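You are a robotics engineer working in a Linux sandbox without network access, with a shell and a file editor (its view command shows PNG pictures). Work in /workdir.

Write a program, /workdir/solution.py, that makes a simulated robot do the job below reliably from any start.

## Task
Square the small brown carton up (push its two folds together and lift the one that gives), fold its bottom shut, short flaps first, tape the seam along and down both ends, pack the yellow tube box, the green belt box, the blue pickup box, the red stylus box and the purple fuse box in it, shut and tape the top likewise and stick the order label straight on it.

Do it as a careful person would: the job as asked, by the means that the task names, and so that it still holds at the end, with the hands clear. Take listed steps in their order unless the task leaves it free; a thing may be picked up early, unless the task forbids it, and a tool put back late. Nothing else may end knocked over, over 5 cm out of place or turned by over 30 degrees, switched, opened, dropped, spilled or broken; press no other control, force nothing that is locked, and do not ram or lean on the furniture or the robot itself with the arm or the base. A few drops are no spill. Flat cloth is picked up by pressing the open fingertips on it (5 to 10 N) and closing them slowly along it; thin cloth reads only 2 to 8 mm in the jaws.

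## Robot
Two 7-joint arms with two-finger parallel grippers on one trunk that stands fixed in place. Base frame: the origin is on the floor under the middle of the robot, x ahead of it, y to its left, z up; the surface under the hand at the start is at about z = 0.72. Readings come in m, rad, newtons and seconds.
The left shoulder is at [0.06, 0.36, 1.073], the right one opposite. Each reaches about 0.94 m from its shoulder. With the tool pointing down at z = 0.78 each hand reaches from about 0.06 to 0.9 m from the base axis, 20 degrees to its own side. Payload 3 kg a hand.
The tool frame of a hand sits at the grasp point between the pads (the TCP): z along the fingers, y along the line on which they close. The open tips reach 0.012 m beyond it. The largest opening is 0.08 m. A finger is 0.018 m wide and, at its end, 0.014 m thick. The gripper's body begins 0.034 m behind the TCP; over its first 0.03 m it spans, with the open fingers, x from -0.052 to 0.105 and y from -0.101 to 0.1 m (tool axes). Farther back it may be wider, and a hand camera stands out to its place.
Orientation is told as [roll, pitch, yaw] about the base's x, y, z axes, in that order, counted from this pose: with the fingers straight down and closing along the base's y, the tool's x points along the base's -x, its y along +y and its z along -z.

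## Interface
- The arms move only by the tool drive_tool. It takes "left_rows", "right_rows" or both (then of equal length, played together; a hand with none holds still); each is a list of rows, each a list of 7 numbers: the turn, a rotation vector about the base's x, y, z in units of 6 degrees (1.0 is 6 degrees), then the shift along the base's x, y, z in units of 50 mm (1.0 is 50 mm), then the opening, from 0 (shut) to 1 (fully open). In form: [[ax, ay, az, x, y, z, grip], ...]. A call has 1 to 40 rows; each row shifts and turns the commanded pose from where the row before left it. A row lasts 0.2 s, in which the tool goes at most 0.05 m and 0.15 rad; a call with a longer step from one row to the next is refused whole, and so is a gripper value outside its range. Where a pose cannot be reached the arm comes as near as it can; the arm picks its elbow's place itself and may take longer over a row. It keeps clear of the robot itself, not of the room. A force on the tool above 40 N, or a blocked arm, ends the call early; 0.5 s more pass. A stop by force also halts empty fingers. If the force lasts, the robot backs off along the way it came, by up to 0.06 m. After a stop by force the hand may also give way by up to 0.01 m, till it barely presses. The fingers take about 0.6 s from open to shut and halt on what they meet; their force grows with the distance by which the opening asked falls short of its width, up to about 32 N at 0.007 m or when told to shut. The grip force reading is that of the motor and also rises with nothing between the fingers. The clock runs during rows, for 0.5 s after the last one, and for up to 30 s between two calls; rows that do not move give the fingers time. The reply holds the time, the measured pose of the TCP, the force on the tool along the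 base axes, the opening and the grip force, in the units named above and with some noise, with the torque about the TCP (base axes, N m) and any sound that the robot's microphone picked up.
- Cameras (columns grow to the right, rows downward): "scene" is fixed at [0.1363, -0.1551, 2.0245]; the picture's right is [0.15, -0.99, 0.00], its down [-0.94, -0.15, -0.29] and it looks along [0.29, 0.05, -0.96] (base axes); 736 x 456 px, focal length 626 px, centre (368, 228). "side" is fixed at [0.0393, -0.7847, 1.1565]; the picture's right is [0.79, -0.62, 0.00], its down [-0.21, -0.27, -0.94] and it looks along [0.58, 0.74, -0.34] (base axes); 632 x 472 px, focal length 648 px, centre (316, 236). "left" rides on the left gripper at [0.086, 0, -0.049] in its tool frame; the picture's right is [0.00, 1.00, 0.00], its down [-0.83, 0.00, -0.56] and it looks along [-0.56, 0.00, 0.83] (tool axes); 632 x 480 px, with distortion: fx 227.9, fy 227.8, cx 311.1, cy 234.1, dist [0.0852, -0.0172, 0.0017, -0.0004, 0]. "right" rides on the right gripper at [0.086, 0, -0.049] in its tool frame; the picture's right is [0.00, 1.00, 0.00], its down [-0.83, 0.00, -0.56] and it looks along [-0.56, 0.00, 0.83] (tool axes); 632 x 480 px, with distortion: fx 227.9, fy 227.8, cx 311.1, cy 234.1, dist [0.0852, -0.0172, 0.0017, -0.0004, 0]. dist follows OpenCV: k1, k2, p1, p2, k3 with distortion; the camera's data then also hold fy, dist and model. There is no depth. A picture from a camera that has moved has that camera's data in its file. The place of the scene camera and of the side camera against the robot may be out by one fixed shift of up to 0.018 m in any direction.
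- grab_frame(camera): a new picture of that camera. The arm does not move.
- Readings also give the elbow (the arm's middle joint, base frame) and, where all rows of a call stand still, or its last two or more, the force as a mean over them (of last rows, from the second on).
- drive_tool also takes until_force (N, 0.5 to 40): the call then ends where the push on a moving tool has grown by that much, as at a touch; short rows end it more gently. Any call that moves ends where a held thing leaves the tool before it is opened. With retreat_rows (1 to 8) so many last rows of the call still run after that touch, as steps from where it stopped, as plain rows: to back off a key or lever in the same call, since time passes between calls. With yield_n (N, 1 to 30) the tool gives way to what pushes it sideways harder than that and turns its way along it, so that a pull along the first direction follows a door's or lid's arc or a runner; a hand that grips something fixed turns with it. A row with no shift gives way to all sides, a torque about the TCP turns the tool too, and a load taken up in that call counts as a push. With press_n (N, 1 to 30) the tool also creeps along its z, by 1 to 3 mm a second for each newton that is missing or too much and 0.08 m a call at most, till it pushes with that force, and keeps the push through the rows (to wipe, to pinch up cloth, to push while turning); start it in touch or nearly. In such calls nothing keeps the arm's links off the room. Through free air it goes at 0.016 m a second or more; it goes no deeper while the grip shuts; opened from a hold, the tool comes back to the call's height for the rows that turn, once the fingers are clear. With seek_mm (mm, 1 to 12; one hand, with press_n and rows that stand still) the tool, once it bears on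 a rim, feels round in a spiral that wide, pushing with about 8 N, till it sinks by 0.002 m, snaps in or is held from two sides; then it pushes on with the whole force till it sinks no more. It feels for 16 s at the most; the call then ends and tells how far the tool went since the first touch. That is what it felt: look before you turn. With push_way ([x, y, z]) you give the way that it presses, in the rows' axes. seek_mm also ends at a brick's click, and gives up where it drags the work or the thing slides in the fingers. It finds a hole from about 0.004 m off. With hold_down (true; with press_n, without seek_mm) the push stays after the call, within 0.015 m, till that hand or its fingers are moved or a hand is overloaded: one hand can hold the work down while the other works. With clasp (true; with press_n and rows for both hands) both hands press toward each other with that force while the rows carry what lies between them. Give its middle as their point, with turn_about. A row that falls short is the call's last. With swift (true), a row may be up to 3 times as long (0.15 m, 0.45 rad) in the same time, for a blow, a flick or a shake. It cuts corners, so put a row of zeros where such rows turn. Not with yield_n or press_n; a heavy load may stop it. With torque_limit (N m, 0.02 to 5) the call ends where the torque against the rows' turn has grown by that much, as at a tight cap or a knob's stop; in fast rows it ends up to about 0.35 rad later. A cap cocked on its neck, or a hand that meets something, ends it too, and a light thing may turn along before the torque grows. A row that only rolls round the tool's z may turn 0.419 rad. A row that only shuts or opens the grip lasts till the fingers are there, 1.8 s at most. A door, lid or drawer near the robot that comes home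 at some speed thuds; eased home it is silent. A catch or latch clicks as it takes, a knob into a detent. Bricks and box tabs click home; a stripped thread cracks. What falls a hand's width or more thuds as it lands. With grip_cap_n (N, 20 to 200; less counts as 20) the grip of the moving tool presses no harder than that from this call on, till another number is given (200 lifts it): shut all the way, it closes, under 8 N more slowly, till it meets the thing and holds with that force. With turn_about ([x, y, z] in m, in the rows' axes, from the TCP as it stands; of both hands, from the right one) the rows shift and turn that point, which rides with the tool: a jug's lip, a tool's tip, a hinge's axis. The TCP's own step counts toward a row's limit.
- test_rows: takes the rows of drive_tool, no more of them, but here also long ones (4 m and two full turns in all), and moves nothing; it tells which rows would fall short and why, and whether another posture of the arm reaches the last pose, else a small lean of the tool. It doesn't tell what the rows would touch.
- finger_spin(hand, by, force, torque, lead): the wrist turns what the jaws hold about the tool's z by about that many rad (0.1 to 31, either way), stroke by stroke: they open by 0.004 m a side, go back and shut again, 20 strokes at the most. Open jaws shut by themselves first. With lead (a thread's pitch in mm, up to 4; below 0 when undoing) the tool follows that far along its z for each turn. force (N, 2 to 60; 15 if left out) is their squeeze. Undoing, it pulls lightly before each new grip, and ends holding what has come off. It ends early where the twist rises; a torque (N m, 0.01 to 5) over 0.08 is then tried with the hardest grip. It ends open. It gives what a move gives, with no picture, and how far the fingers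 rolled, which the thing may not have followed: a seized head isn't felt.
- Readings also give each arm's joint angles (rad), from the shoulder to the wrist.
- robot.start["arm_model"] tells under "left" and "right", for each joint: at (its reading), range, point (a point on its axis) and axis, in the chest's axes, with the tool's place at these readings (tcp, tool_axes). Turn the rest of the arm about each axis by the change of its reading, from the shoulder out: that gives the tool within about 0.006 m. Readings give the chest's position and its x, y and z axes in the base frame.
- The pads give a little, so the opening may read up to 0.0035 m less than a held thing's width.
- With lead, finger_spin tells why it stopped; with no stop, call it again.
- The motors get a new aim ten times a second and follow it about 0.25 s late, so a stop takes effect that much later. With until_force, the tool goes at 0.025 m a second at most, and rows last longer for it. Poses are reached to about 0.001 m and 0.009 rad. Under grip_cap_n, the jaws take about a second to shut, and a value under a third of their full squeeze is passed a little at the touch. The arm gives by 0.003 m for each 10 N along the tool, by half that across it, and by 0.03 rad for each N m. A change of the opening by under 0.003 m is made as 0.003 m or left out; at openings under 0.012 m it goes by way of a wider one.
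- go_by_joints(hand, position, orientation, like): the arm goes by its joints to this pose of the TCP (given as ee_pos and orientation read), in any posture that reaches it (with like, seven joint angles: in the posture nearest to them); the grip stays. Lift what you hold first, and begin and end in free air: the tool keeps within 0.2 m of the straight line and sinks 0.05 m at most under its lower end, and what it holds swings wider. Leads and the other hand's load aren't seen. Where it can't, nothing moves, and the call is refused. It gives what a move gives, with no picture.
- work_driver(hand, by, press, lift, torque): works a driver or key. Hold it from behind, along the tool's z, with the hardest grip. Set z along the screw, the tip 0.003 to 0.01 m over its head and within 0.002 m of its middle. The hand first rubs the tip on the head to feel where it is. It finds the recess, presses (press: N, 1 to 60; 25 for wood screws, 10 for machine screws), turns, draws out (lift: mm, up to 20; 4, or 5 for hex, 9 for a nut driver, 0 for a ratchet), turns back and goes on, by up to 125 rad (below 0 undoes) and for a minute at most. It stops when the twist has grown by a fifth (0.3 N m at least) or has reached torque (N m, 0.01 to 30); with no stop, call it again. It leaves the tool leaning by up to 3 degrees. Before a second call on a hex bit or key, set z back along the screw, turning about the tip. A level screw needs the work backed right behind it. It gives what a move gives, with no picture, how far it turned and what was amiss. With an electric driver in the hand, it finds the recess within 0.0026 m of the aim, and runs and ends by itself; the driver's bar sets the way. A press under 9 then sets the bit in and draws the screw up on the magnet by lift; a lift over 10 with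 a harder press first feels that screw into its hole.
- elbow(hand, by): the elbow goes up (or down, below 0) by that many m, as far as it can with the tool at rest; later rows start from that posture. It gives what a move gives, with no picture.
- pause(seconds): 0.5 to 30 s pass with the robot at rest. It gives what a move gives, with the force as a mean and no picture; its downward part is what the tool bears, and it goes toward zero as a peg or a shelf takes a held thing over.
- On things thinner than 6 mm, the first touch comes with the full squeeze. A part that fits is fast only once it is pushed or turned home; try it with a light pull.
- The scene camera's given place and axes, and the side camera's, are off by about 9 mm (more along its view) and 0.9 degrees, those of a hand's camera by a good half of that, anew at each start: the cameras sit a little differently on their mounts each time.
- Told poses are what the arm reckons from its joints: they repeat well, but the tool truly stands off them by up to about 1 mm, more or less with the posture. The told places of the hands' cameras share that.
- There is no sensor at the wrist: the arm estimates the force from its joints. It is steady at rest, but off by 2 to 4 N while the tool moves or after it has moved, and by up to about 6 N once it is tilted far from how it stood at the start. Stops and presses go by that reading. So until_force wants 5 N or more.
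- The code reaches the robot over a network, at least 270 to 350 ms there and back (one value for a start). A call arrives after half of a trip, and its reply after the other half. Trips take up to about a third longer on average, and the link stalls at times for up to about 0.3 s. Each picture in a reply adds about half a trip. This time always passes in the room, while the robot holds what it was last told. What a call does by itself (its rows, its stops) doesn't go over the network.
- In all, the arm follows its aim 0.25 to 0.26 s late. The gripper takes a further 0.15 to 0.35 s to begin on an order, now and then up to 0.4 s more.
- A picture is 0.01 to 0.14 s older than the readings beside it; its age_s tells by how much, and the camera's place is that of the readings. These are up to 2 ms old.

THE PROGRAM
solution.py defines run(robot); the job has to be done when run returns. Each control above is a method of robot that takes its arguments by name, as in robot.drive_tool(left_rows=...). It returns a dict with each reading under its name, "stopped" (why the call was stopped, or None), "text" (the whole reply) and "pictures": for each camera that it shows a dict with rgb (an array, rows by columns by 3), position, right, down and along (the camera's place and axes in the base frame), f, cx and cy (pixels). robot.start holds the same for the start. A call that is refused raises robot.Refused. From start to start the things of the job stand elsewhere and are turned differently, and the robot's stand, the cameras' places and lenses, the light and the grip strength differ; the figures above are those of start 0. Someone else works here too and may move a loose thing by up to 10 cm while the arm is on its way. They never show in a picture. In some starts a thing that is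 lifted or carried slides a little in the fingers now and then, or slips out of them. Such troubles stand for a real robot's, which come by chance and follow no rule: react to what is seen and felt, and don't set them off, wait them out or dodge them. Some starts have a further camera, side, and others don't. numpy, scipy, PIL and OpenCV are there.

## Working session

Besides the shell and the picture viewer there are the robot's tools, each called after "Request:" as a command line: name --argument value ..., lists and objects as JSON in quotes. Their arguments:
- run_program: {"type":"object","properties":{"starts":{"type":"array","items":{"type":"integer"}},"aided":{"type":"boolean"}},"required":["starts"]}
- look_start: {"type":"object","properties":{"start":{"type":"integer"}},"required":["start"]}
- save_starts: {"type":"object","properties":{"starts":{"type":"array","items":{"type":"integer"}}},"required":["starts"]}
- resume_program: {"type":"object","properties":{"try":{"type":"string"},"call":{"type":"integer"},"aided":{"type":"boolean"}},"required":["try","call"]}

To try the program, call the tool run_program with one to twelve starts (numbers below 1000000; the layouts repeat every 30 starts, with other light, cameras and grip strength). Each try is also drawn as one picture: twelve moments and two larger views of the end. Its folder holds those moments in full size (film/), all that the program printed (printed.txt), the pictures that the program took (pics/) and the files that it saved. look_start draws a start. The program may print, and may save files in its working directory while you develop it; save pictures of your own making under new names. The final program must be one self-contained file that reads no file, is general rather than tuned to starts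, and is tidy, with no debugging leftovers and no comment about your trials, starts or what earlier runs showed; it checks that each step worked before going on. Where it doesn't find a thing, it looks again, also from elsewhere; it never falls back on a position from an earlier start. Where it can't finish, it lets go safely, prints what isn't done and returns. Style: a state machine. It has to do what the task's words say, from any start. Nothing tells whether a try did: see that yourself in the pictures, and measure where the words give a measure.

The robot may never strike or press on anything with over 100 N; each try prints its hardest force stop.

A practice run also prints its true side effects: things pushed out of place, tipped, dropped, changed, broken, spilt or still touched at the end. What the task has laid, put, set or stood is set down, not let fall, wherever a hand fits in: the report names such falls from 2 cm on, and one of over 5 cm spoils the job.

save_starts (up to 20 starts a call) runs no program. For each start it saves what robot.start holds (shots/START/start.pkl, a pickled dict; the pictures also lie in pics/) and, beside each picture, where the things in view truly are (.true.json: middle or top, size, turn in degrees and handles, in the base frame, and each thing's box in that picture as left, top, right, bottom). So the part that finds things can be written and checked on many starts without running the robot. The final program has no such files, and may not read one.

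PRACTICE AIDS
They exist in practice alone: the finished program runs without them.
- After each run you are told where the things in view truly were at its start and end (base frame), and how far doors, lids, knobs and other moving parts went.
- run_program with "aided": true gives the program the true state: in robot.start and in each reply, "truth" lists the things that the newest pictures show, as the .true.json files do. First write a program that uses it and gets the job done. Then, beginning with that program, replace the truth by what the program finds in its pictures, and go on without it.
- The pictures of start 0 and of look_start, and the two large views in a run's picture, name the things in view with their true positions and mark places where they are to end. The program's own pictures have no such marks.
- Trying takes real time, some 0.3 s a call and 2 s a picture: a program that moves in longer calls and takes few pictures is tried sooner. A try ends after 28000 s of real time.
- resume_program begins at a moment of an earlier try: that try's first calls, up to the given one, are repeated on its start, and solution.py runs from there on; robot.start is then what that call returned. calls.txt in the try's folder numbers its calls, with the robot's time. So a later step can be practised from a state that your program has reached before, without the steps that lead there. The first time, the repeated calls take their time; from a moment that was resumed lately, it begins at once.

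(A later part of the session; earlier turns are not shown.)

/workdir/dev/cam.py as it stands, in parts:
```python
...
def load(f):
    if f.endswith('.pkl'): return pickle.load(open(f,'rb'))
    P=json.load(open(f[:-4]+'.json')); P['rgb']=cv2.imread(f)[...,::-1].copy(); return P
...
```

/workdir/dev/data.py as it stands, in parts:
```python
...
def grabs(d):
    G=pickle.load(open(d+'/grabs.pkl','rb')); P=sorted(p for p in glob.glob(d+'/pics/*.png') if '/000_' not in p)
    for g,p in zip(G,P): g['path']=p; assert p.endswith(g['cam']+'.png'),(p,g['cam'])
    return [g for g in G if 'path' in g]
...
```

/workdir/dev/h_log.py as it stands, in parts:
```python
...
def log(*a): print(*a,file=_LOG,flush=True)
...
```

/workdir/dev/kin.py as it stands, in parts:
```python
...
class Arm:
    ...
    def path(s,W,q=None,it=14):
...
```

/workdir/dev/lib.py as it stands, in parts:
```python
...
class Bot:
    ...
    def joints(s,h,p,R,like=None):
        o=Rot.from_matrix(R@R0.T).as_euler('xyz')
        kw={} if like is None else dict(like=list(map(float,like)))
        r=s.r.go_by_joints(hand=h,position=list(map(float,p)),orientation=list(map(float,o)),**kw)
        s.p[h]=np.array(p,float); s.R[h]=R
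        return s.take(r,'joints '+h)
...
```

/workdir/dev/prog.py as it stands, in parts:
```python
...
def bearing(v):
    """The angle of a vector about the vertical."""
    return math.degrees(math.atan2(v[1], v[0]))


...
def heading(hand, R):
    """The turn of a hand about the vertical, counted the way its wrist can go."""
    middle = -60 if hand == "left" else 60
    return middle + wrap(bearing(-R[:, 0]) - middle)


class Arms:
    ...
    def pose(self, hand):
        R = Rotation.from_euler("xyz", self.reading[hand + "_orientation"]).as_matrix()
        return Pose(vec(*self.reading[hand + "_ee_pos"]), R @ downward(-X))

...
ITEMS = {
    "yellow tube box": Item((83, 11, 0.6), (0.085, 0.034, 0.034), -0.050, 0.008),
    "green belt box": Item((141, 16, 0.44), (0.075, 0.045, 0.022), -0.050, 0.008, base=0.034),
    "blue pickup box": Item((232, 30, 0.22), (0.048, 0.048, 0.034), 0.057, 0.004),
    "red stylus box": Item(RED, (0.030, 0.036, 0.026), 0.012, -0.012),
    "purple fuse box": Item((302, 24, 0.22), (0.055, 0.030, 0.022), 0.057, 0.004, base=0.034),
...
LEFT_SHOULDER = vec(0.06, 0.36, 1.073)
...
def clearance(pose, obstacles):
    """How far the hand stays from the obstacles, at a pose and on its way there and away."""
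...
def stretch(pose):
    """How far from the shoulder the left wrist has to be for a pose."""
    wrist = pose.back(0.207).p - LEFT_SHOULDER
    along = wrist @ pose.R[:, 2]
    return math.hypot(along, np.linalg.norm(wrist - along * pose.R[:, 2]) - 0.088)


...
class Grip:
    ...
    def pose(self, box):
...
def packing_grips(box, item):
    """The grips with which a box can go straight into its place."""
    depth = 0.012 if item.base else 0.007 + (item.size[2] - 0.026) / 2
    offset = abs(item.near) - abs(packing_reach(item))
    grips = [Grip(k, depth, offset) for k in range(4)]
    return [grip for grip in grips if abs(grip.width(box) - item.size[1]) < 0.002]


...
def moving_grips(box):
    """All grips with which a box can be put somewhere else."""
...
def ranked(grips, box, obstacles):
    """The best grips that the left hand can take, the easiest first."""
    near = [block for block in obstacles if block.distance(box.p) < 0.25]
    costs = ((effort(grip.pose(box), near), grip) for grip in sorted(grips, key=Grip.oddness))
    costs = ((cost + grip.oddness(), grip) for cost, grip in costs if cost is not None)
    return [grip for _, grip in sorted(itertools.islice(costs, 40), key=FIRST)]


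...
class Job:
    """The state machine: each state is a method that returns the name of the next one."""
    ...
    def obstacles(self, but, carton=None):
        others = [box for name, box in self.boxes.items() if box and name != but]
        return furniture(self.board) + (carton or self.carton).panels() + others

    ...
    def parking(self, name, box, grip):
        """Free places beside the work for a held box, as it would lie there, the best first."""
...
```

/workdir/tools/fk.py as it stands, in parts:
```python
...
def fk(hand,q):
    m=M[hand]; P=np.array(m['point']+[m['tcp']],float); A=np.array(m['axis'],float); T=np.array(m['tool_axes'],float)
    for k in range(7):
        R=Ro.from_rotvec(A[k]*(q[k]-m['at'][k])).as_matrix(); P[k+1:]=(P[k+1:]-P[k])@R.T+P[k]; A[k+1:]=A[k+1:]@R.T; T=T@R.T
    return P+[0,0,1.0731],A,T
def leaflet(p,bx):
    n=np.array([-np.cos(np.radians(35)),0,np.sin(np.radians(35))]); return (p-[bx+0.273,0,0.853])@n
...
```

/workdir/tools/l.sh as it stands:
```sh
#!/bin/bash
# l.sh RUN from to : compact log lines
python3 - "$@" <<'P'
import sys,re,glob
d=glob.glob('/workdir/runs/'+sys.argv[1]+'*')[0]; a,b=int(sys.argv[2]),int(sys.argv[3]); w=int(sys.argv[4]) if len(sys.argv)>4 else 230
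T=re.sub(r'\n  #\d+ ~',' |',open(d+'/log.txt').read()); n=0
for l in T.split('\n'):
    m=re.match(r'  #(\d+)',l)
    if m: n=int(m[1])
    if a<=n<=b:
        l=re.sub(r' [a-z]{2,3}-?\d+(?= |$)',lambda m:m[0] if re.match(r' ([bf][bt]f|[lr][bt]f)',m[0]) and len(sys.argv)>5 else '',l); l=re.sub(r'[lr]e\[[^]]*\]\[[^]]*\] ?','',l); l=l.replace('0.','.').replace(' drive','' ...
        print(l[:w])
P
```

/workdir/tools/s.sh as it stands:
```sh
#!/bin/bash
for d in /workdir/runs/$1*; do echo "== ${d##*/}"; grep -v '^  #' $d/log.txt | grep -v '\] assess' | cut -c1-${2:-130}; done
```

```bash
cd /workdir; cat tools/fk.py | head -30; for r in 2003 2005; do echo == $r; grep ' tape ' runs/088_start$r/joints.txt | awk '{print}' | sed 's/^\([0-9]*\) tape \[[^]]*\] /\1 /; s/\] \[[^]]*\] \[/] [/' | tr -d ' ' | head -44 | tr '\n' ' '; echo; done; tools/l.sh 088_start2005 255 258 200
```

```text
import pickle, numpy as np
from scipy.spatial.transform import Rotation as Ro
M=pickle.load(open('/workdir/shots/0/start.pkl','rb'))['arm_model']
def fk(hand,q):
    m=M[hand]; P=np.array(m['point']+[m['tcp']],float); A=np.array(m['axis'],float); T=np.array(m['tool_axes'],float)
    for k in range(7):
        R=Ro.from_rotvec(A[k]*(q[k]-m['at'][k])).as_matrix(); P[k+1:]=(P[k+1:]-P[k])@R.T+P[k]; A[k+1:]=A[k+1:]@R.T; T=T@R.T
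    return P+[0,0,1.0731],A,T
def leaflet(p,bx):
    n=np.array([-np.cos(np.radians(35)),0,np.sin(np.radians(35))]); return (p-[bx+0.273,0,0.853])@n
if __name__=='__main__':
    for q in ([2.7, -1.52, -1.88, 1.58, 0.2, 1.12, -1.79],[2.64, -1.52, -1.69, 1.64, 0.11, 1.03, -1.59]):
        P,A,T=fk('right',q); print(P.round(3),A.round(2),leaflet(P,0.46).round(3),sep='\n')
        w=P[7]-T[2]*0.207; print('j7',w.round(3),leaflet(w,0.46))
== 2003
44[-2.45,0.48,2.28,2.76,-0.53,0.79,0.28][0.02,-0.47,1.38] 45[-0.59,-0.38,0.52,2.77,0.28,0.72,-0.31][0.04,-0.3,1.39] 47[-0.64,0.23,0.46,2.58,-0.04,0.37,-0.15][0.2,-0.42,1.36] 48[-0.53,0.41,0.32,2.54,-0.18,0.23,-0.06][0.24,-0.44,1.33] 49[-0.53,0.39,0.31,2.57,-0.18,0.22,-0.06][0.24,-0.43,1.33] 50[2.37,-0.61,-2.29,1.78,0.9,1.78,-2.15][0.26,-0.47,1.3] 51[2.77,-0.97,-2.05,1.54,0.8,1.25,-1.85][0.35,-0.4,1.22] 53[2.77,-0.98,-2.05,1.54,0.8,1.25,-1.85][0.35,-0.4,1.22] 54[2.66,-1.0,-1.97,1.69,0.74,1.18,-1.88][0.35,-0.42,1.22] 55[2.39,-0.89,-1.84,2.04,0.81,1.13,-2.18][0.3,-0.48,1.25] 56[2.38,-0.89,-1.83,2.04,0.81,1.13,-2.18][0.3,-0.48,1.25] 57[2.07,-0.8,-1.65,2.35,0.88,1.12,-2.29][0.24,-0.52,1.29] 58[2.07,-0.8,-1.65,2.35,0.88,1.12,-2.29][0.24,-0.52,1.29] 59[1.22,-0.78,-1.35,3.03,0.72,1.19,-3.46][0.06,-0.58,1.31] 60[1.54,-0.67,-1.47,2.86,0.9,1.17,-3.11][0.14,-0.55,1.33] 61[1.23,-0.78,-0.95,2.71,1.01,1.31,-2.27][0.06,-0.56,1.33] 62[2.16,-0.81,-1.99,1.8,0.71,1.63,-2.03][0.26,-0.53,1.27] 63[2.16,-0.81,-1.99,1.8,0.71,1.64,-2.03][0.26,-0.53,1.27] 64[2.16,-0.81,-1.99,1.8,0.71,1.64,-2.03][0.26,-0.53,1.27] 65[1.81,1.02,-1.87,2.72,1.7,0.87,-1.23][0.08,-0.09,1.26] 66[1.54,0.96,-1.8,2.48,1.07,1.3,-0.92][0.15,-0.11,1.27] 67[1.8,1.12,-2.08,2.52,0.91,1.47,-0.79][0.07,-0.09,1.25] 68[-0.08,-0.47,0.02,2.59,0.01,1.02,-0.06][-0.01,-0.35,1.39] 205[-0.12,-0.34,0.01,2.79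,0.0,0.69,-0.12][0.03,-0.36,1.4] 207[-0.1,0.2,-0.02,2.58,0.25,0.39,-0.35][0.2,-0.38,1.37] 208[-0.14,0.38,0.03,2.54,0.32,0.24,-0.42][0.25,-0.38,1.34] 209[-0.14,0.36,0.02,2.57,0.31,0.23,-0.42][0.25,-0.38,1.34] 210[2.25,-0.84,-2.1,1.84,0.65,1.64,-2.14][0.28,-0.52,1.25] 211[2.76,-1.06,-2.05,1.64,0.71,1.22,-1.93][0.36,-0.4,1.19] 213[2.76,-1.06,-2.05,1.64,0.71,1.22,-1.93][0.36,-0.4,1.19] 214[2.66,-1.09,-2.0,1.78,0.66,1.15,-1.96][0.36,-0.43,1.19] 215[2.41,-1.01,-1.89,2.11,0.69,1.08,-2.24][0.32,-0.49,1.22] 216[2.41,-1.01,-1.89,2.11,0.69,1.08,-2.24][0.32,-0.49,1.22] 217[2.14,-0.92,-1.77,2.41,0.72,1.06,-2.34][0.27,-0.54,1.25] 218[2.14,-0.92,-1.77,2.41,0.72,1.06,-2.34][0.27,-0.54,1.25] 219[1.45,-0.96,-1.86,2.99,0.24,1.07,-3.37][0.11,-0.64,1.23] 220[1.74,-0.97,-1.87,2.83,0.41,1.03,-2.98][0.18,-0.62,1.23] 221[1.42,-0.96,-1.23,2.82,0.74,1.16,-2.26][0.1,-0.61,1.28] 222[2.14,-1.03,-1.93,1.85,0.48,1.55,-2.02][0.28,-0.56,1.21] 223[2.14,-1.03,-1.93,1.85,0.48,1.55,-2.02][0.28,-0.56,1.21] 224[2.14,-1.03,-1.93,1.85,0.48,1.55,-2.02][0.28,-0.56,1.21] 225[0.04,-0.29,-0.06,2.83,0.67,-0.01,-0.69][0.05,-0.37,1.4] 226[-1.49,-0.65,1.29,2.51,0.84,1.06,-0.78][0.12,-0.18,1.34] 227[-1.2,-0.92,1.0,2.54,0.76,1.31,-0.68][0.04,-0.13,1.3] 
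== 2005
45[-2.44,0.49,2.26,2.75,-0.54,0.79,0.29][0.02,-0.47,1.38] 46[-0.57,-0.38,0.5,2.77,0.27,0.72,-0.3][0.04,-0.3,1.39] 48[-0.62,0.23,0.44,2.58,-0.04,0.37,-0.15][0.2,-0.41,1.36] 49[-0.52,0.41,0.31,2.54,-0.17,0.23,-0.07][0.24,-0.44,1.33] 50[-0.51,0.39,0.29,2.57,-0.18,0.21,-0.06][0.24,-0.43,1.34] 51[-1.01,1.44,1.55,1.68,0.13,1.52,-1.61][0.3,-0.58,1.11] 52[-0.45,1.42,1.48,1.48,0.19,1.17,-1.53][0.38,-0.42,1.11] 54[-0.45,1.42,1.48,1.48,0.19,1.17,-1.53][0.38,-0.42,1.11] 55[-0.53,1.34,1.41,1.64,0.3,1.13,-1.64][0.37,-0.45,1.13] 56[-0.8,1.34,1.49,2.01,0.29,1.02,-1.84][0.33,-0.53,1.14] 57[-0.8,1.34,1.49,2.01,0.29,1.02,-1.84][0.33,-0.53,1.14] 58[-1.08,1.32,1.55,2.34,0.3,0.96,-1.88][0.28,-0.59,1.15] 59[-1.08,1.32,1.55,2.34,0.3,0.96,-1.88][0.28,-0.59,1.15] 60[-1.9,1.47,1.32,2.97,-0.16,1.11,-2.78][0.03,-0.69,1.08] 61[-1.62,1.42,1.38,2.84,0.0,0.97,-2.43][0.12,-0.68,1.1] 62[-1.54,1.4,1.86,2.71,0.36,1.0,-1.8][0.15,-0.66,1.15] 63[-1.0,1.36,1.49,1.67,0.21,1.54,-1.67][0.3,-0.58,1.13] 64[-1.0,1.36,1.5,1.67,0.21,1.54,-1.67][0.3,-0.58,1.13] 65[-1.0,1.36,1.5,1.68,0.21,1.54,-1.67][0.3,-0.58,1.13] 66[-0.75,-0.36,0.8,2.72,1.36,0.21,-1.2][0.06,-0.28,1.39] 67[-0.5,0.64,0.41,1.99,2.86,-0.57,-3.08][0.29,-0.45,1.28] 68[-0.5,0.64,0.41,1.99,2.86,-0.57,-3.08][0.29,-0.45,1.28] 69[-0.51,0.62,0.42,2.01,2.86,-0.57,-3.08][0.29,-0.45,1.29] 248[-2.41,0.5,2.23,2.75,-0.55,0.8,0.29][0.02,-0.48,1.38] 249[-0.52,-0.36,0.45,2.78,0.24,0.71,-0.28][0.04,-0.31,1.4] 251[-0.56,0.22,0.39,2.58,0.01,0.37,-0.19][0.2,-0.41,1.36] 252[-0.48,0.4,0.29,2.55,-0.1,0.23,-0.13][0.24,-0.43,1.33] 253[-0.48,0.38,0.28,2.58,-0.1,0.22,-0.12][0.24,-0.43,1.34] 254[-1.11,1.45,1.46,1.87,0.1,1.44,-1.71][0.27,-0.6,1.1] 255[-0.52,1.46,1.42,1.67,0.19,1.06,-1.64][0.37,-0.45,1.1] 257[-0.52,1.46,1.42,1.67,0.19,1.06,-1.64][0.37,-0.45,1.1] 258[-0.45,1.47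,1.23,1.6,0.26,1.16,-1.83][0.38,-0.43,1.08] 259[-0.72,-0.36,0.76,2.73,1.32,0.2,-1.16][0.06,-0.28,1.39] 260[-0.5,0.64,0.4,1.99,2.86,-0.58,-3.07][0.29,-0.45,1.28] 261[-0.5,0.64,0.4,1.99,2.86,-0.58,-3.07][0.29,-0.45,1.28] 262[-0.51,0.61,0.42,2.01,2.86,-0.57,-3.07][0.29,-0.45,1.29] 291[-2.43,0.49,2.26,2.75,-0.53,0.79,0.28][0.02,-0.48,1.38] 292[-0.52,-0.36,0.44,2.78,0.24,0.71,-0.28][0.04,-0.31,1.4] 294[-0.56,0.23,0.39,2.58,-0.0,0.38,-0.18][0.2,-0.41,1.36] 295[-0.48,0.4,0.29,2.54,-0.1,0.24,-0.11][0.25,-0.43,1.33] 296[-0.48,0.39,0.28,2.57,-0.11,0.22,-0.1][0.24,-0.43,1.34] 297[2.04,-1.45,-1.68,1.94,0.1,1.37,-1.71][0.28,-0.6,1.1] 298[2.66,-1.49,-1.7,1.71,0.15,1.0,-1.61][0.38,-0.43,1.09] 300[2.66,-1.49,-1.7,1.7,0.15,1.0,-1.61][0.38,-0.43,1.09] 
 #255 t668 r[.563,.0811,1.0245]F[2,1,-6]w.0218 C[.445,-.074,.775]y-145t90 | roller l-.8 n-136.5 u41.7 Fn-2.1 Fz-6.5 Tz.25 gun[27,-17,11] G31
 see find_gun_sli [1.0] 0s [-.2, .0, .9]
 #257 t671 l[.3432,-.0622,.8329]F[0,-1,16]w.0479 C[.445,-.074,.775]y-145t90 | G31
 #258 t673 r[.5503,.0752,.9246]F[1,1,-5]w.0218 stopped in row 7 (right hand): the arm was blocked; the commanded pose is now the measured one C[.445,-.074,.775]y-145t90
 TROUBLE stopped in row 7 (right hand): the arm was blocked; the commanded pose is now the measured one
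```

```bash
cd /workdir; cat > /tmp/a.py <<'EOF'
import sys,re,glob,pickle; sys.path.insert(0,'tools')
from fk import *
for d in sorted(glob.glob('runs/08[258]_*')+glob.glob('runs/076_*')):
    try: S=pickle.load(open(d+'/states.pkl','rb')); B=S[-1]['board'][1]['p']
    except Exception: continue
    if B[0]>0.53: continue
    L=open(d+'/log.txt').read().split('\n'); J={int(l.split()[0]):[eval(x) for x in re.findall(r'\[[^]]*\]',l)] for l in open(d+'/joints.txt')}
    out=[]
    for i,l in enumerate(L):
        if 'see find_gun_sli' in l:
            n=int(re.search(r'#(\d+)',L[i-1])[1]); q=J[n][1]; P,A,T=fk('right',q)
            st=[s for s in S if s['n']<=n][-1]; c=st['carton'][1]
            blocked=any('blocked' in x for x in L[i:i+5])
            w=P[5]-[0,0,0.1]; j7=P[7]-T[2]*0.31-[0,0,0.1]
            out.append(f"{c['posture'][:2]} dx{c['x']-B[0]:.3f} yaw{c['yaw']:.0f} e{J[n][3][2]:.2f} w{leaflet(w,B[0]):.3f} b{leaflet(j7,B[0]):.3f}"+(' BLOCKED' if blocked else ''))
    print(d[-9:],np.round(B[:2],2),' | '.join(o for o in out if o[:2]=='up'),'|| inv e',*[o.split()[3] for o in out if o[:2]=='in'])
EOF
python3 /tmp/a.py
```

```text
6_start19 [ 0.51 -0.05]  || inv e
6_start63 [ 0.46 -0.05] up dx-0.053 yaw125 e1.08 w0.144 b0.029 || inv e e1.10
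6_start74 [ 0.51 -0.15] up dx-0.054 yaw118 e1.09 w0.157 b0.045 | up dx-0.053 yaw119 e1.09 w0.155 b0.044 || inv e e1.11 e1.11 e1.11 e1.11
6_start78 [ 0.51 -0.2 ] up dx-0.052 yaw118 e1.10 w0.156 b0.044 || inv e e1.11 e1.13 e1.10 e1.10
6_start80 [ 0.51 -0.  ]  || inv e e1.24
6_start85 [ 0.46 -0.1 ] up dx-0.055 yaw124 e1.09 w0.145 b0.030 BLOCKED | up dx-0.063 yaw125 e1.19 w0.163 b0.040 || inv e e1.10
2_start19 [ 0.51 -0.05] up dx-0.052 yaw120 e1.08 w0.154 b0.044 || inv e e1.10
2_start63 [ 0.46 -0.05] up dx-0.053 yaw124 e1.08 w0.145 b0.032 BLOCKED | up dx-0.061 yaw126 e1.09 w0.149 b0.034 || inv e e1.10
2_start74 [ 0.51 -0.15]  || inv e e1.11
2_start78 [ 0.51 -0.2 ] up dx-0.060 yaw120 e1.10 w0.161 b0.049 || inv e e1.14 e1.11
2_start80 [ 0.51 -0.  ] up dx-0.056 yaw119 e1.21 w0.169 b0.047 || inv e e1.25 e1.20
2_start85 [ 0.46 -0.1 ] up dx-0.063 yaw127 e1.19 w0.162 b0.037 || inv e e1.22
5_start74 [ 0.51 -0.15] up dx-0.007 yaw119 e1.09 w0.118 b0.006 BLOCKED | up dx-0.022 yaw123 e1.09 w0.122 b0.008 BLOCKED | up dx-0.045 yaw126 e1.09 w0.138 b0.023 BLOCKED || inv e
start2000 [ 0.51 -0.  ] up dx-0.054 yaw118 e1.21 w0.167 b0.047 || inv e e1.24
start2003 [ 0.46 -0.1 ] up dx-0.061 yaw125 e1.19 w0.160 b0.036 || inv e e1.22
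start2005 [ 0.46 -0.1 ] up dx-0.059 yaw125 e1.10 w0.152 b0.036 BLOCKED | up dx-0.084 yaw126 e1.09 w0.170 b0.054 || inv e e1.11
start2007 [ 0.51 -0.05]  || inv e e1.10 e1.10
```

```bash
cd /workdir; cat > /tmp/a.py <<'EOF'
import sys,re,glob,pickle; sys.path.insert(0,'tools')
from fk import *
rows=[]
for d in sorted(glob.glob('runs/08[28]_*')):
    try: S=pickle.load(open(d+'/states.pkl','rb')); B=S[-1]['board'][1]['p']
    except Exception: continue
    L=[l for l in open(d+'/log.txt') if re.match(r'  #\d+ t',l)]; J={int(l.split()[0]):[eval(x) for x in re.findall(r'\[[^]]*\]',l)] for l in open(d+'/joints.txt')}
    R=[(int(re.match(r'  #(\d+)',l)[1]),eval(m[1]),float(m[2])) for l in L for m in [re.search(r' r(\[[^]]*\])F\[[^]]*\]w([\d.]+)',l)] if m]
    for a,b,c in zip(R,R[1:],R[2:]):
        if abs(b[2]-0.022)<0.003 and c[2]>0.04 and b[1][2]>0.98:
            rows.append((round(B[0],2),round(B[1],2),d[-4:],np.round(J[a[0]][1],1).tolist(),np.round(J[b[0]][1],1).tolist(),np.round(J[c[0]][1],1).tolist()))
for r in sorted(rows): print(*[str(x).replace(' ','') for x in r])
EOF
python3 /tmp/a.py | awk '$1<0.57 || NR%4==0'
```

```text
0.46 -0.1 2003 [2.1,-1.0,-1.9,1.8,0.5,1.6,-2.0] [0.0,-0.3,-0.1,2.8,0.7,-0.0,-0.7] [-1.5,-0.6,1.3,2.5,0.8,1.1,-0.8]
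0.46 -0.1 2003 [2.2,-0.8,-2.0,1.8,0.7,1.6,-2.0] [1.8,1.0,-1.9,2.7,1.7,0.9,-1.2] [1.5,1.0,-1.8,2.5,1.1,1.3,-0.9]
0.46 -0.1 2005 [-1.0,1.4,1.5,1.7,0.2,1.5,-1.7] [-0.8,-0.4,0.8,2.7,1.4,0.2,-1.2] [-0.5,0.6,0.4,2.0,2.9,-0.6,-3.1]
0.46 -0.1 2005 [-0.4,1.5,1.2,1.6,0.3,1.2,-1.8] [-0.7,-0.4,0.8,2.7,1.3,0.2,-1.2] [-0.5,0.6,0.4,2.0,2.9,-0.6,-3.1]
0.46 -0.1 2005 [2.0,-1.4,-1.7,2.0,0.1,1.4,-1.7] [0.1,-0.3,-0.2,2.8,0.3,-0.0,-0.4] [-0.9,-0.2,0.7,2.6,0.3,0.8,-0.4]
0.46 -0.1 rt85 [2.2,-1.1,-1.9,1.8,0.4,1.6,-2.0] [0.1,-0.3,-0.1,2.8,0.7,-0.0,-0.7] [0.3,-0.2,-0.5,2.6,-0.0,0.8,-0.2]
0.46 -0.1 rt85 [2.2,-0.8,-2.0,1.8,0.7,1.6,-2.0] [1.8,1.0,-1.9,2.7,1.7,0.9,-1.2] [1.5,1.0,-1.8,2.5,1.1,1.3,-0.9]
0.46 -0.05 rt63 [2.1,-1.4,-1.7,1.9,0.2,1.4,-1.8] [-0.0,-0.3,0.1,2.9,0.5,-0.0,-0.4] [-0.2,-0.2,0.1,2.6,0.2,0.8,-0.2]
0.46 -0.05 rt63 [2.2,-0.9,-1.9,1.8,0.6,1.5,-2.0] [-0.1,-0.3,0.2,2.8,0.7,-0.0,-0.5] [-0.2,-0.2,0.2,2.6,0.2,0.8,-0.2]
0.46 -0.05 rt63 [2.7,-1.5,-1.9,1.6,0.2,1.1,-1.8] [-0.0,-0.3,0.1,2.9,0.5,-0.0,-0.4] [-0.2,-0.2,0.1,2.6,0.2,0.8,-0.2]
0.51 -0.2 rt78 [-1.3,1.4,1.5,1.8,0.2,1.5,-1.7] [-2.4,0.2,2.1,2.6,0.4,0.0,-0.7] [-0.1,0.0,-0.3,2.3,0.1,0.8,-0.4]
0.51 -0.2 rt78 [-1.2,1.3,1.4,1.7,0.2,1.6,-1.8] [-2.4,0.2,2.2,2.6,0.5,0.0,-0.8] [-0.0,0.0,-0.3,2.3,0.1,0.8,-0.4]
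0.51 -0.2 rt78 [-1.2,1.3,1.5,1.6,0.2,1.6,-1.7] [-2.4,0.2,2.1,2.6,0.4,0.0,-0.7] [-0.0,0.0,-0.3,2.3,0.1,0.8,-0.4]
0.51 -0.15 rt74 [-1.2,0.8,1.2,1.8,0.7,1.6,-2.0] [-2.8,0.2,2.6,2.6,0.6,0.0,-0.8] [0.2,-0.0,-0.5,2.4,0.1,0.8,-0.3]
0.51 -0.05 2007 [2.0,-1.0,-1.7,1.9,0.6,1.3,-1.9] [-0.0,-0.2,0.1,2.7,0.4,-0.0,-0.3] [-1.0,-0.1,0.9,2.4,0.2,0.8,-0.2]
0.51 -0.05 2007 [2.1,-1.0,-1.8,1.9,0.6,1.3,-1.9] [-0.0,-0.2,0.1,2.7,0.4,-0.0,-0.3] [-1.0,-0.1,1.0,2.4,0.2,0.8,-0.2]
0.51 -0.05 rt19 [2.0,-1.0,-1.7,1.9,0.6,1.3,-1.9] [-0.1,-0.2,0.2,2.7,0.4,-0.0,-0.3] [-0.9,-0.1,0.8,2.4,0.2,0.8,-0.2]
0.51 -0.05 rt19 [2.2,-1.4,-1.7,1.8,0.2,1.3,-1.8] [-0.1,-0.2,0.1,2.7,0.3,-0.0,-0.2] [-0.6,-0.1,0.6,2.4,0.2,0.8,-0.2]
0.51 -0.0 2000 [-1.1,1.1,1.4,1.9,0.5,1.3,-1.9] [-1.1,-0.4,1.3,2.6,1.3,0.2,-0.9] [-1.5,-0.7,1.5,2.4,0.9,1.1,-0.6]
0.51 -0.0 2000 [-1.0,1.2,1.3,1.8,0.4,1.3,-1.9] [-1.1,-0.4,1.3,2.6,1.3,0.2,-0.9] [-1.4,-0.5,1.4,2.4,0.7,1.0,-0.5]
0.51 -0.0 rt80 [-1.1,1.0,1.4,2.0,0.6,1.2,-1.9] [-1.1,-0.4,1.3,2.6,1.3,0.2,-0.9] [-1.4,-0.5,1.4,2.4,0.7,1.0,-0.5]
0.51 -0.0 rt80 [-1.0,1.1,1.2,1.8,0.5,1.4,-2.0] [-1.1,-0.4,1.3,2.6,1.3,0.2,-0.9] [-1.4,-0.5,1.4,2.4,0.7,1.0,-0.5]
0.51 -0.0 rt80 [2.3,-0.9,-2.0,1.7,0.7,1.5,-2.0] [-0.4,-0.2,0.5,2.7,0.2,-0.0,-0.0] [-1.5,-0.6,1.5,2.4,0.8,1.0,-0.5]
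0.55 -0.2 rt60 [-1.2,0.9,1.2,1.8,0.7,1.6,-2.0] [-1.9,-0.5,1.6,2.4,1.5,0.6,-1.4] [-2.2,-0.7,1.7,2.1,0.9,1.2,-0.9]
0.55 -0.2 rt60 [-1.2,1.1,1.2,1.7,0.5,1.6,-2.0] [-1.9,-0.2,1.7,2.4,1.2,0.3,-1.3] [-2.2,-0.6,1.7,2.1,0.8,1.1,-0.8]
0.56 -0.05 2002 [-1.2,1.1,1.4,1.9,0.6,1.2,-1.9] [-2.5,0.0,2.5,2.6,-0.0,-0.0,-0.0] [-1.9,-0.3,1.8,2.2,0.5,0.9,-0.4]
0.56 -0.05 2002 [-1.1,1.2,1.3,1.9,0.4,1.3,-1.9] [-2.3,0.0,2.2,2.6,-0.0,-0.0,0.0] [-1.9,-0.4,1.8,2.2,0.6,0.9,-0.4]
0.56 -0.0 2006 [2.0,-1.0,-1.7,2.0,0.6,1.2,-1.9] [0.5,-0.0,-0.5,2.6,-0.5,-0.0,0.5] [-0.9,0.1,0.9,2.3,-0.0,0.8,0.1]
0.56 -0.0 2006 [2.1,-1.1,-1.8,1.9,0.5,1.2,-2.0] [1.7,0.6,-1.6,2.4,1.4,0.4,-0.9] [1.4,0.6,-1.5,2.2,0.8,1.1,-0.5]
0.6 -0.06 2009 [-1.2,1.0,1.4,2.0,0.6,1.2,-1.9] [-0.4,0.1,0.4,2.4,-0.0,0.0,-0.0] [-0.3,0.2,0.3,2.1,0.0,0.9,-0.1]
0.66 -0.15 rt88 [-1.4,1.1,1.5,2.0,0.6,1.1,-1.9] [-0.5,0.3,0.3,2.2,0.2,0.1,-0.4] [-0.2,0.4,-0.0,1.8,0.1,1.0,-0.3]
```

```bash
cd /workdir; tools/s.sh 088_start2007 150 | grep -v find_carton | sed -n '1,8p;20,34p'; grep -n "test:" runs/088_start2007/log.txt | head -5 | cut -c1-200; cat > dev/off.py <<'EOF'
import pickle,glob,sys
exec(open('/workdir/dev/prog.py').read())
def _unflat(o):
    if isinstance(o,tuple) and len(o)==2 and o[0] in ('Block','Carton','Pose'): return globals()[o[0]](**{k:_unflat(v) for k,v in o[1].items()})
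    if isinstance(o,dict): return {k:_unflat(v) for k,v in o.items()}
    return o
def job(run,idx):
    S=pickle.load(open(glob.glob('/workdir/runs/'+run+'*')[0]+'/states.pkl','rb'))[idx]; j=Job.__new__(Job)
    for k in ('board','carton','boxes'): setattr(j,k,_unflat(S[k]))
    return j
EOF
cat > /tmp/a.py <<'EOF'
exec(open('dev/off.py').read())
j=job('088_start2007',-1); n='yellow tube box'; box=j.boxes[n]; obs=j.obstacles(n); item=ITEMS[n]
for k,b in j.boxes.items(): print(k,b.p.round(3),round(bearing(b.R[:,0])),b.size)
for g in packing_grips(box,item):
    p=g.pose(box); print(g.quarter_turns,'twist',heading("left", p.R) + 60 - bearing(p.p - LEFT_SHOULDER),stretch(p),[round(clearance(p,[o]),3) for o in obs[:4]],round(clearance(p,obs),3))
R=ranked(moving_grips(box),box,obs); print(R[:4]); print([len(j.parking(n,box,g)) for g in R[:12]])
EOF
python3 /tmp/a.py
```

```text
== 088_start2007
[0] survey t=0 None
  see find_box [0.94] 1s ('yellow', [72.0, 23.1, 73.8], 'yaw49', 'tilt4', 'h0.034', [0.2, 0.9, 1.2], 48.0, 0)
  see find_box [0.73, 0.54, 0.73, 0.48, 0.44, 0.48, 0.39, 0.39] 6s ('green ', [55.4, 25.6, 74.1], 'yaw91', 'tilt0', 'h0.022', [-0.9, 1.0, 0.0], -90.0,
  see find_box [0.85, 0.88, 0.85, 0.1, 0.34, 0.19, 0.52, 0.55] 3s ('blue p', [42.8, 35.8, 74.2], 'yaw-5', 'tilt13', 'h0.034', [0.5, 1.8, -1.1], -5.0, 
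  see find_box [0.73, 0.81, 0.73, 0.62, 0.78, 0.5, 0.48, 0.5] 2s ('red st', [47.1, 22.1, 74.3], 'yaw178', 'tilt0', 'h0.026', [0.8, 0.5, 0.0], -90.0, 0
  see find_box [0.83, 0.85, 0.83] 1s ('purple', [39.4, 20.2, 74.1], 'yaw161', 'tilt0', 'h0.022', [0.3, 0.7, 0.0], 161.0, 0)
[1] clear t=14 lying 0.486 -0.000 y-0.0 s88 [0 0 0 0]
[13] pin t=270 inverted 0.480 0.036 y112.9 s4 [89 88 89 91]
[14] inspect_flaps t=278 inverted 0.480 0.036 y112.9 s4 [90 90 90 90]
[15] tape t=282 inverted 0.479 0.037 y112.1 s2 [90 89 80 82]
  see find_gun [0.96, 0.96] 0s ([539.6, -365.1, 774.0], [-0.0, 0.0, 0.3])
  see find_gun_sli [0.98] 0s [-0.1, 0.0, 1.9]
[16] inspect_tape t=362 inverted 0.479 0.037 y112.1 s2 [90 89 80 82]
  see taped [0.46, 0.44, 0.38, 0.32, 0.09, 0.08, 0.09, 0.09, 0.22, 0.21, 0.22, 0.19] 0s True
[17] stow_gun t=380 inverted 0.480 0.036 y112.8 s4 [89 88 89 92]
  see find_gun [0.96, 0.96] 0s ([538.5, -365.7, 774.0], [-0.0, 0.0, 0.0])
[18] tip_over t=383 inverted 0.480 0.036 y112.8 s4 [89 88 89 92]
[19] set_upright t=410 on end 0.519 0.042 y111.9 s-4 [0 0 0 0]
[21] spread t=424 upright 0.458 0.032 y118.5 s-2 [ 1  1 -2 -2]
[23] pack t=438 upright 0.458 0.031 y118.4 s-2 [  1   0 -86 -82]
  see find_box [0.46, 0.45, 0.46, 0.46, 0.45, 0.46, 0.15, 0.17] 1s ('yellow', [72.1, 23.0, 73.7], 'yaw48', 'tilt0', 'h0.034', [0.9, -0.3, 0.0], 48.0, 
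  TROUBLE there is no free place for the yellow tube box
125:  #77 test: right hand would fall short: row 3, 4 (row 3: joint 4, 7 at its end (1 is at the shoulder); short by 0.003 m and 0.017 rad; another posture of the arm
126:  #78 test: right hand would fall short: row 3 (row 3: joint 4, 7 at its end (1 is at the shoulder); short by 0.004 m and 0.017 rad; another posture of the arm re
192:  #116 test: right hand would fall short: row 4 (row 4: joint 4, 7 at its end (1 is at the shoulder); short by 0.01 m and 0.052 rad; another posture of the arm rea
yellow tube box [0.72  0.229 0.737] 49 [0.085 0.034 0.034]
green belt box [0.554 0.256 0.741] 91 [0.075 0.045 0.022]
blue pickup box [0.428 0.358 0.742] -5 [0.048 0.048 0.034]
red stylus box [0.471 0.221 0.743] 178 [0.03  0.036 0.026]
purple fuse box [0.53  0.411 0.731] -180 [0.055 0.03  0.022]
0 twist -60.63991860586806 0.5988094653675672 [np.float64(0.019), np.float64(0.023), np.float64(0.359), np.float64(-0.006)] -0.006
2 twist 120.39112880686477 0.5919060771849008 [np.float64(0.014), np.float64(0.023), np.float64(0.325), np.float64(-0.006)] -0.006
[Grip(quarter_turns=0, depth=0.014, offset=np.float64(0.028500000000000004), pitch=-18, roll=0, yaw=0, lean=(0.0, 0.0, 0.0)), Grip(quarter_turns=0, depth=0.014, offset=np.float64(0.0), pitch=-18, roll=0, yaw=13, lean=(0.0, 0.0, 0.0)), Grip(quarter_turns=2, depth=0.014, offset=np.float64(-0.028500000000000004), pitch=18, roll=0, yaw=0, lean=(0.0, 0.0, 0.0)), Grip(quarter_turns=0, depth=0.014, offset=np.float64(0.0), pitch=-18, roll=-10, yaw=0, lean=(0.0, 0.0, 0.0))]
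[0, 0, 0, 0, 0, 0, 0, 0, 0, 0, 0, 0]
```

```bash
cd /workdir; cat > /tmp/a.py <<'EOF'
import glob,json,pickle,numpy as np
from collections import defaultdict
seen=defaultdict(dict); P=[]
task=('carton','box','label','board','tape gun')
for d in glob.glob('runs/0[5-9]*_*'):
    try: G=pickle.load(open(d+'/grabs.pkl','rb')); T=G[-1]['truth']; B=np.array(T['packing job board']['centre'])
    except Exception: continue
    for n,t in T.items():
        if not any(k in n for k in task): seen[int(d.split('start')[1])%30][n]=(np.round(np.array(t['centre'])-B,2)[:2].tolist(),t.get('size'))
for d in glob.glob('shots/*'):
    T={}
    for f in glob.glob(d+'/**/*.true.json',recursive=True):
        j=json.load(open(f)); j=j if isinstance(j,list) else j.get('things',j.get('truth'))
        T.update({t['name']:t for t in j})
    if 'packing job board' not in T: continue
    B=np.array(T['packing job board']['centre'])
    for n,t in T.items():
        if not any(k in n for k in task): seen[int(d.split('/')[1])%30][n]=(np.round(np.array(t['centre'])-B,2)[:2].tolist(),t.get('size'))
        if n.endswith(' box') and 'carton' not in n: P.append((np.array(t['centre'])-B)[:2])
for k in sorted(seen):
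    o={n:v for n,v in seen[k].items() if v[0][1]>0.1}
    if o: print(k,o)
P=np.array(P); print(len(P),P.min(0),P.max(0))
EOF
python3 /tmp/a.py | cut -c1-250
```

```text
1 {'orange t-shirt': ([0.49, 0.11], None)}
27 {'orange t-shirt': ([0.49, 0.11], None)}
325 [-0.177  0.041] [0.21  0.406]
```

```bash
cd /workdir; ls shots | tr '\n' ' '; ls shots/0 shots/0/pics; cat > /tmp/a.py <<'EOF'
import pickle,numpy as np,cv2,glob,json
tiles=[]
for s in range(30):
    S=pickle.load(open(f'shots/{s}/start.pkl','rb')); c=S['pictures']['scene']; T={}
    for f in glob.glob(f'shots/{s}/**/*.true.json',recursive=True):
        j=json.load(open(f)); j=j if isinstance(j,list) else j.get('things',j.get('truth')); T.update({t['name']:t for t in j})
    B=np.array(T['packing job board']['centre']) if 'packing job board' in T else np.array(T['label feeder']['centre'])-[0.101,-0.208,0]
    xs,ys=np.meshgrid(np.linspace(0.4,-0.25,160),np.linspace(0.7,0.15,135),indexing='ij')
    P=np.stack([B[0]+xs,B[1]+ys,np.full_like(xs,0.72)],-1)-np.array(c['position']); z=P@np.array(c['along'])
    u=(P@np.array(c['right']))/z*c['f']+c['cx']; v=(P@np.array(c['down']))/z*c['f']+c['cy']
    t=cv2.remap(np.array(c['rgb']),u.astype('f'),v.astype('f'),cv2.INTER_LINEAR)
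    cv2.rectangle(t,(int((0.7-0.53)/0.55*135),int((0.4-0.25)/0.65*160)),(int((0.7-0.41)/0.55*135),int((0.4+0.15)/0.65*160)),(255,0,255),1); tiles.append(t)
cv2.imwrite('v/a.png',np.vstack([np.hstack(tiles[i:i+10]) for i in (0,10,20)])[...,::-1])
EOF
python3 /tmp/a.py
```

```text
0 1 10 1000 1001 1002 1003 1004 1005 1006 1007 1008 1009 1010 1011 1012 1013 1014 1015 1016 1017 1018 1019 1020 1021 1022 1023 1024 1025 1026 1027 1028 1029 1030 1031 1032 1033 1034 1035 1036 1037 1038 1039 11 12 13 14 15 16 17 18 19 2 20 21 22 23 24 25 26 27 28 29 3 4 5 6 7 8 9 shots/0:
pics
start.pkl

shots/0/pics:
000_left.json
000_left.png
000_left.true.json
000_right.json
000_right.png
000_right.true.json
000_scene.json
000_scene.png
000_scene.true.json
000_side.json
000_side.png
000_side.true.json
```

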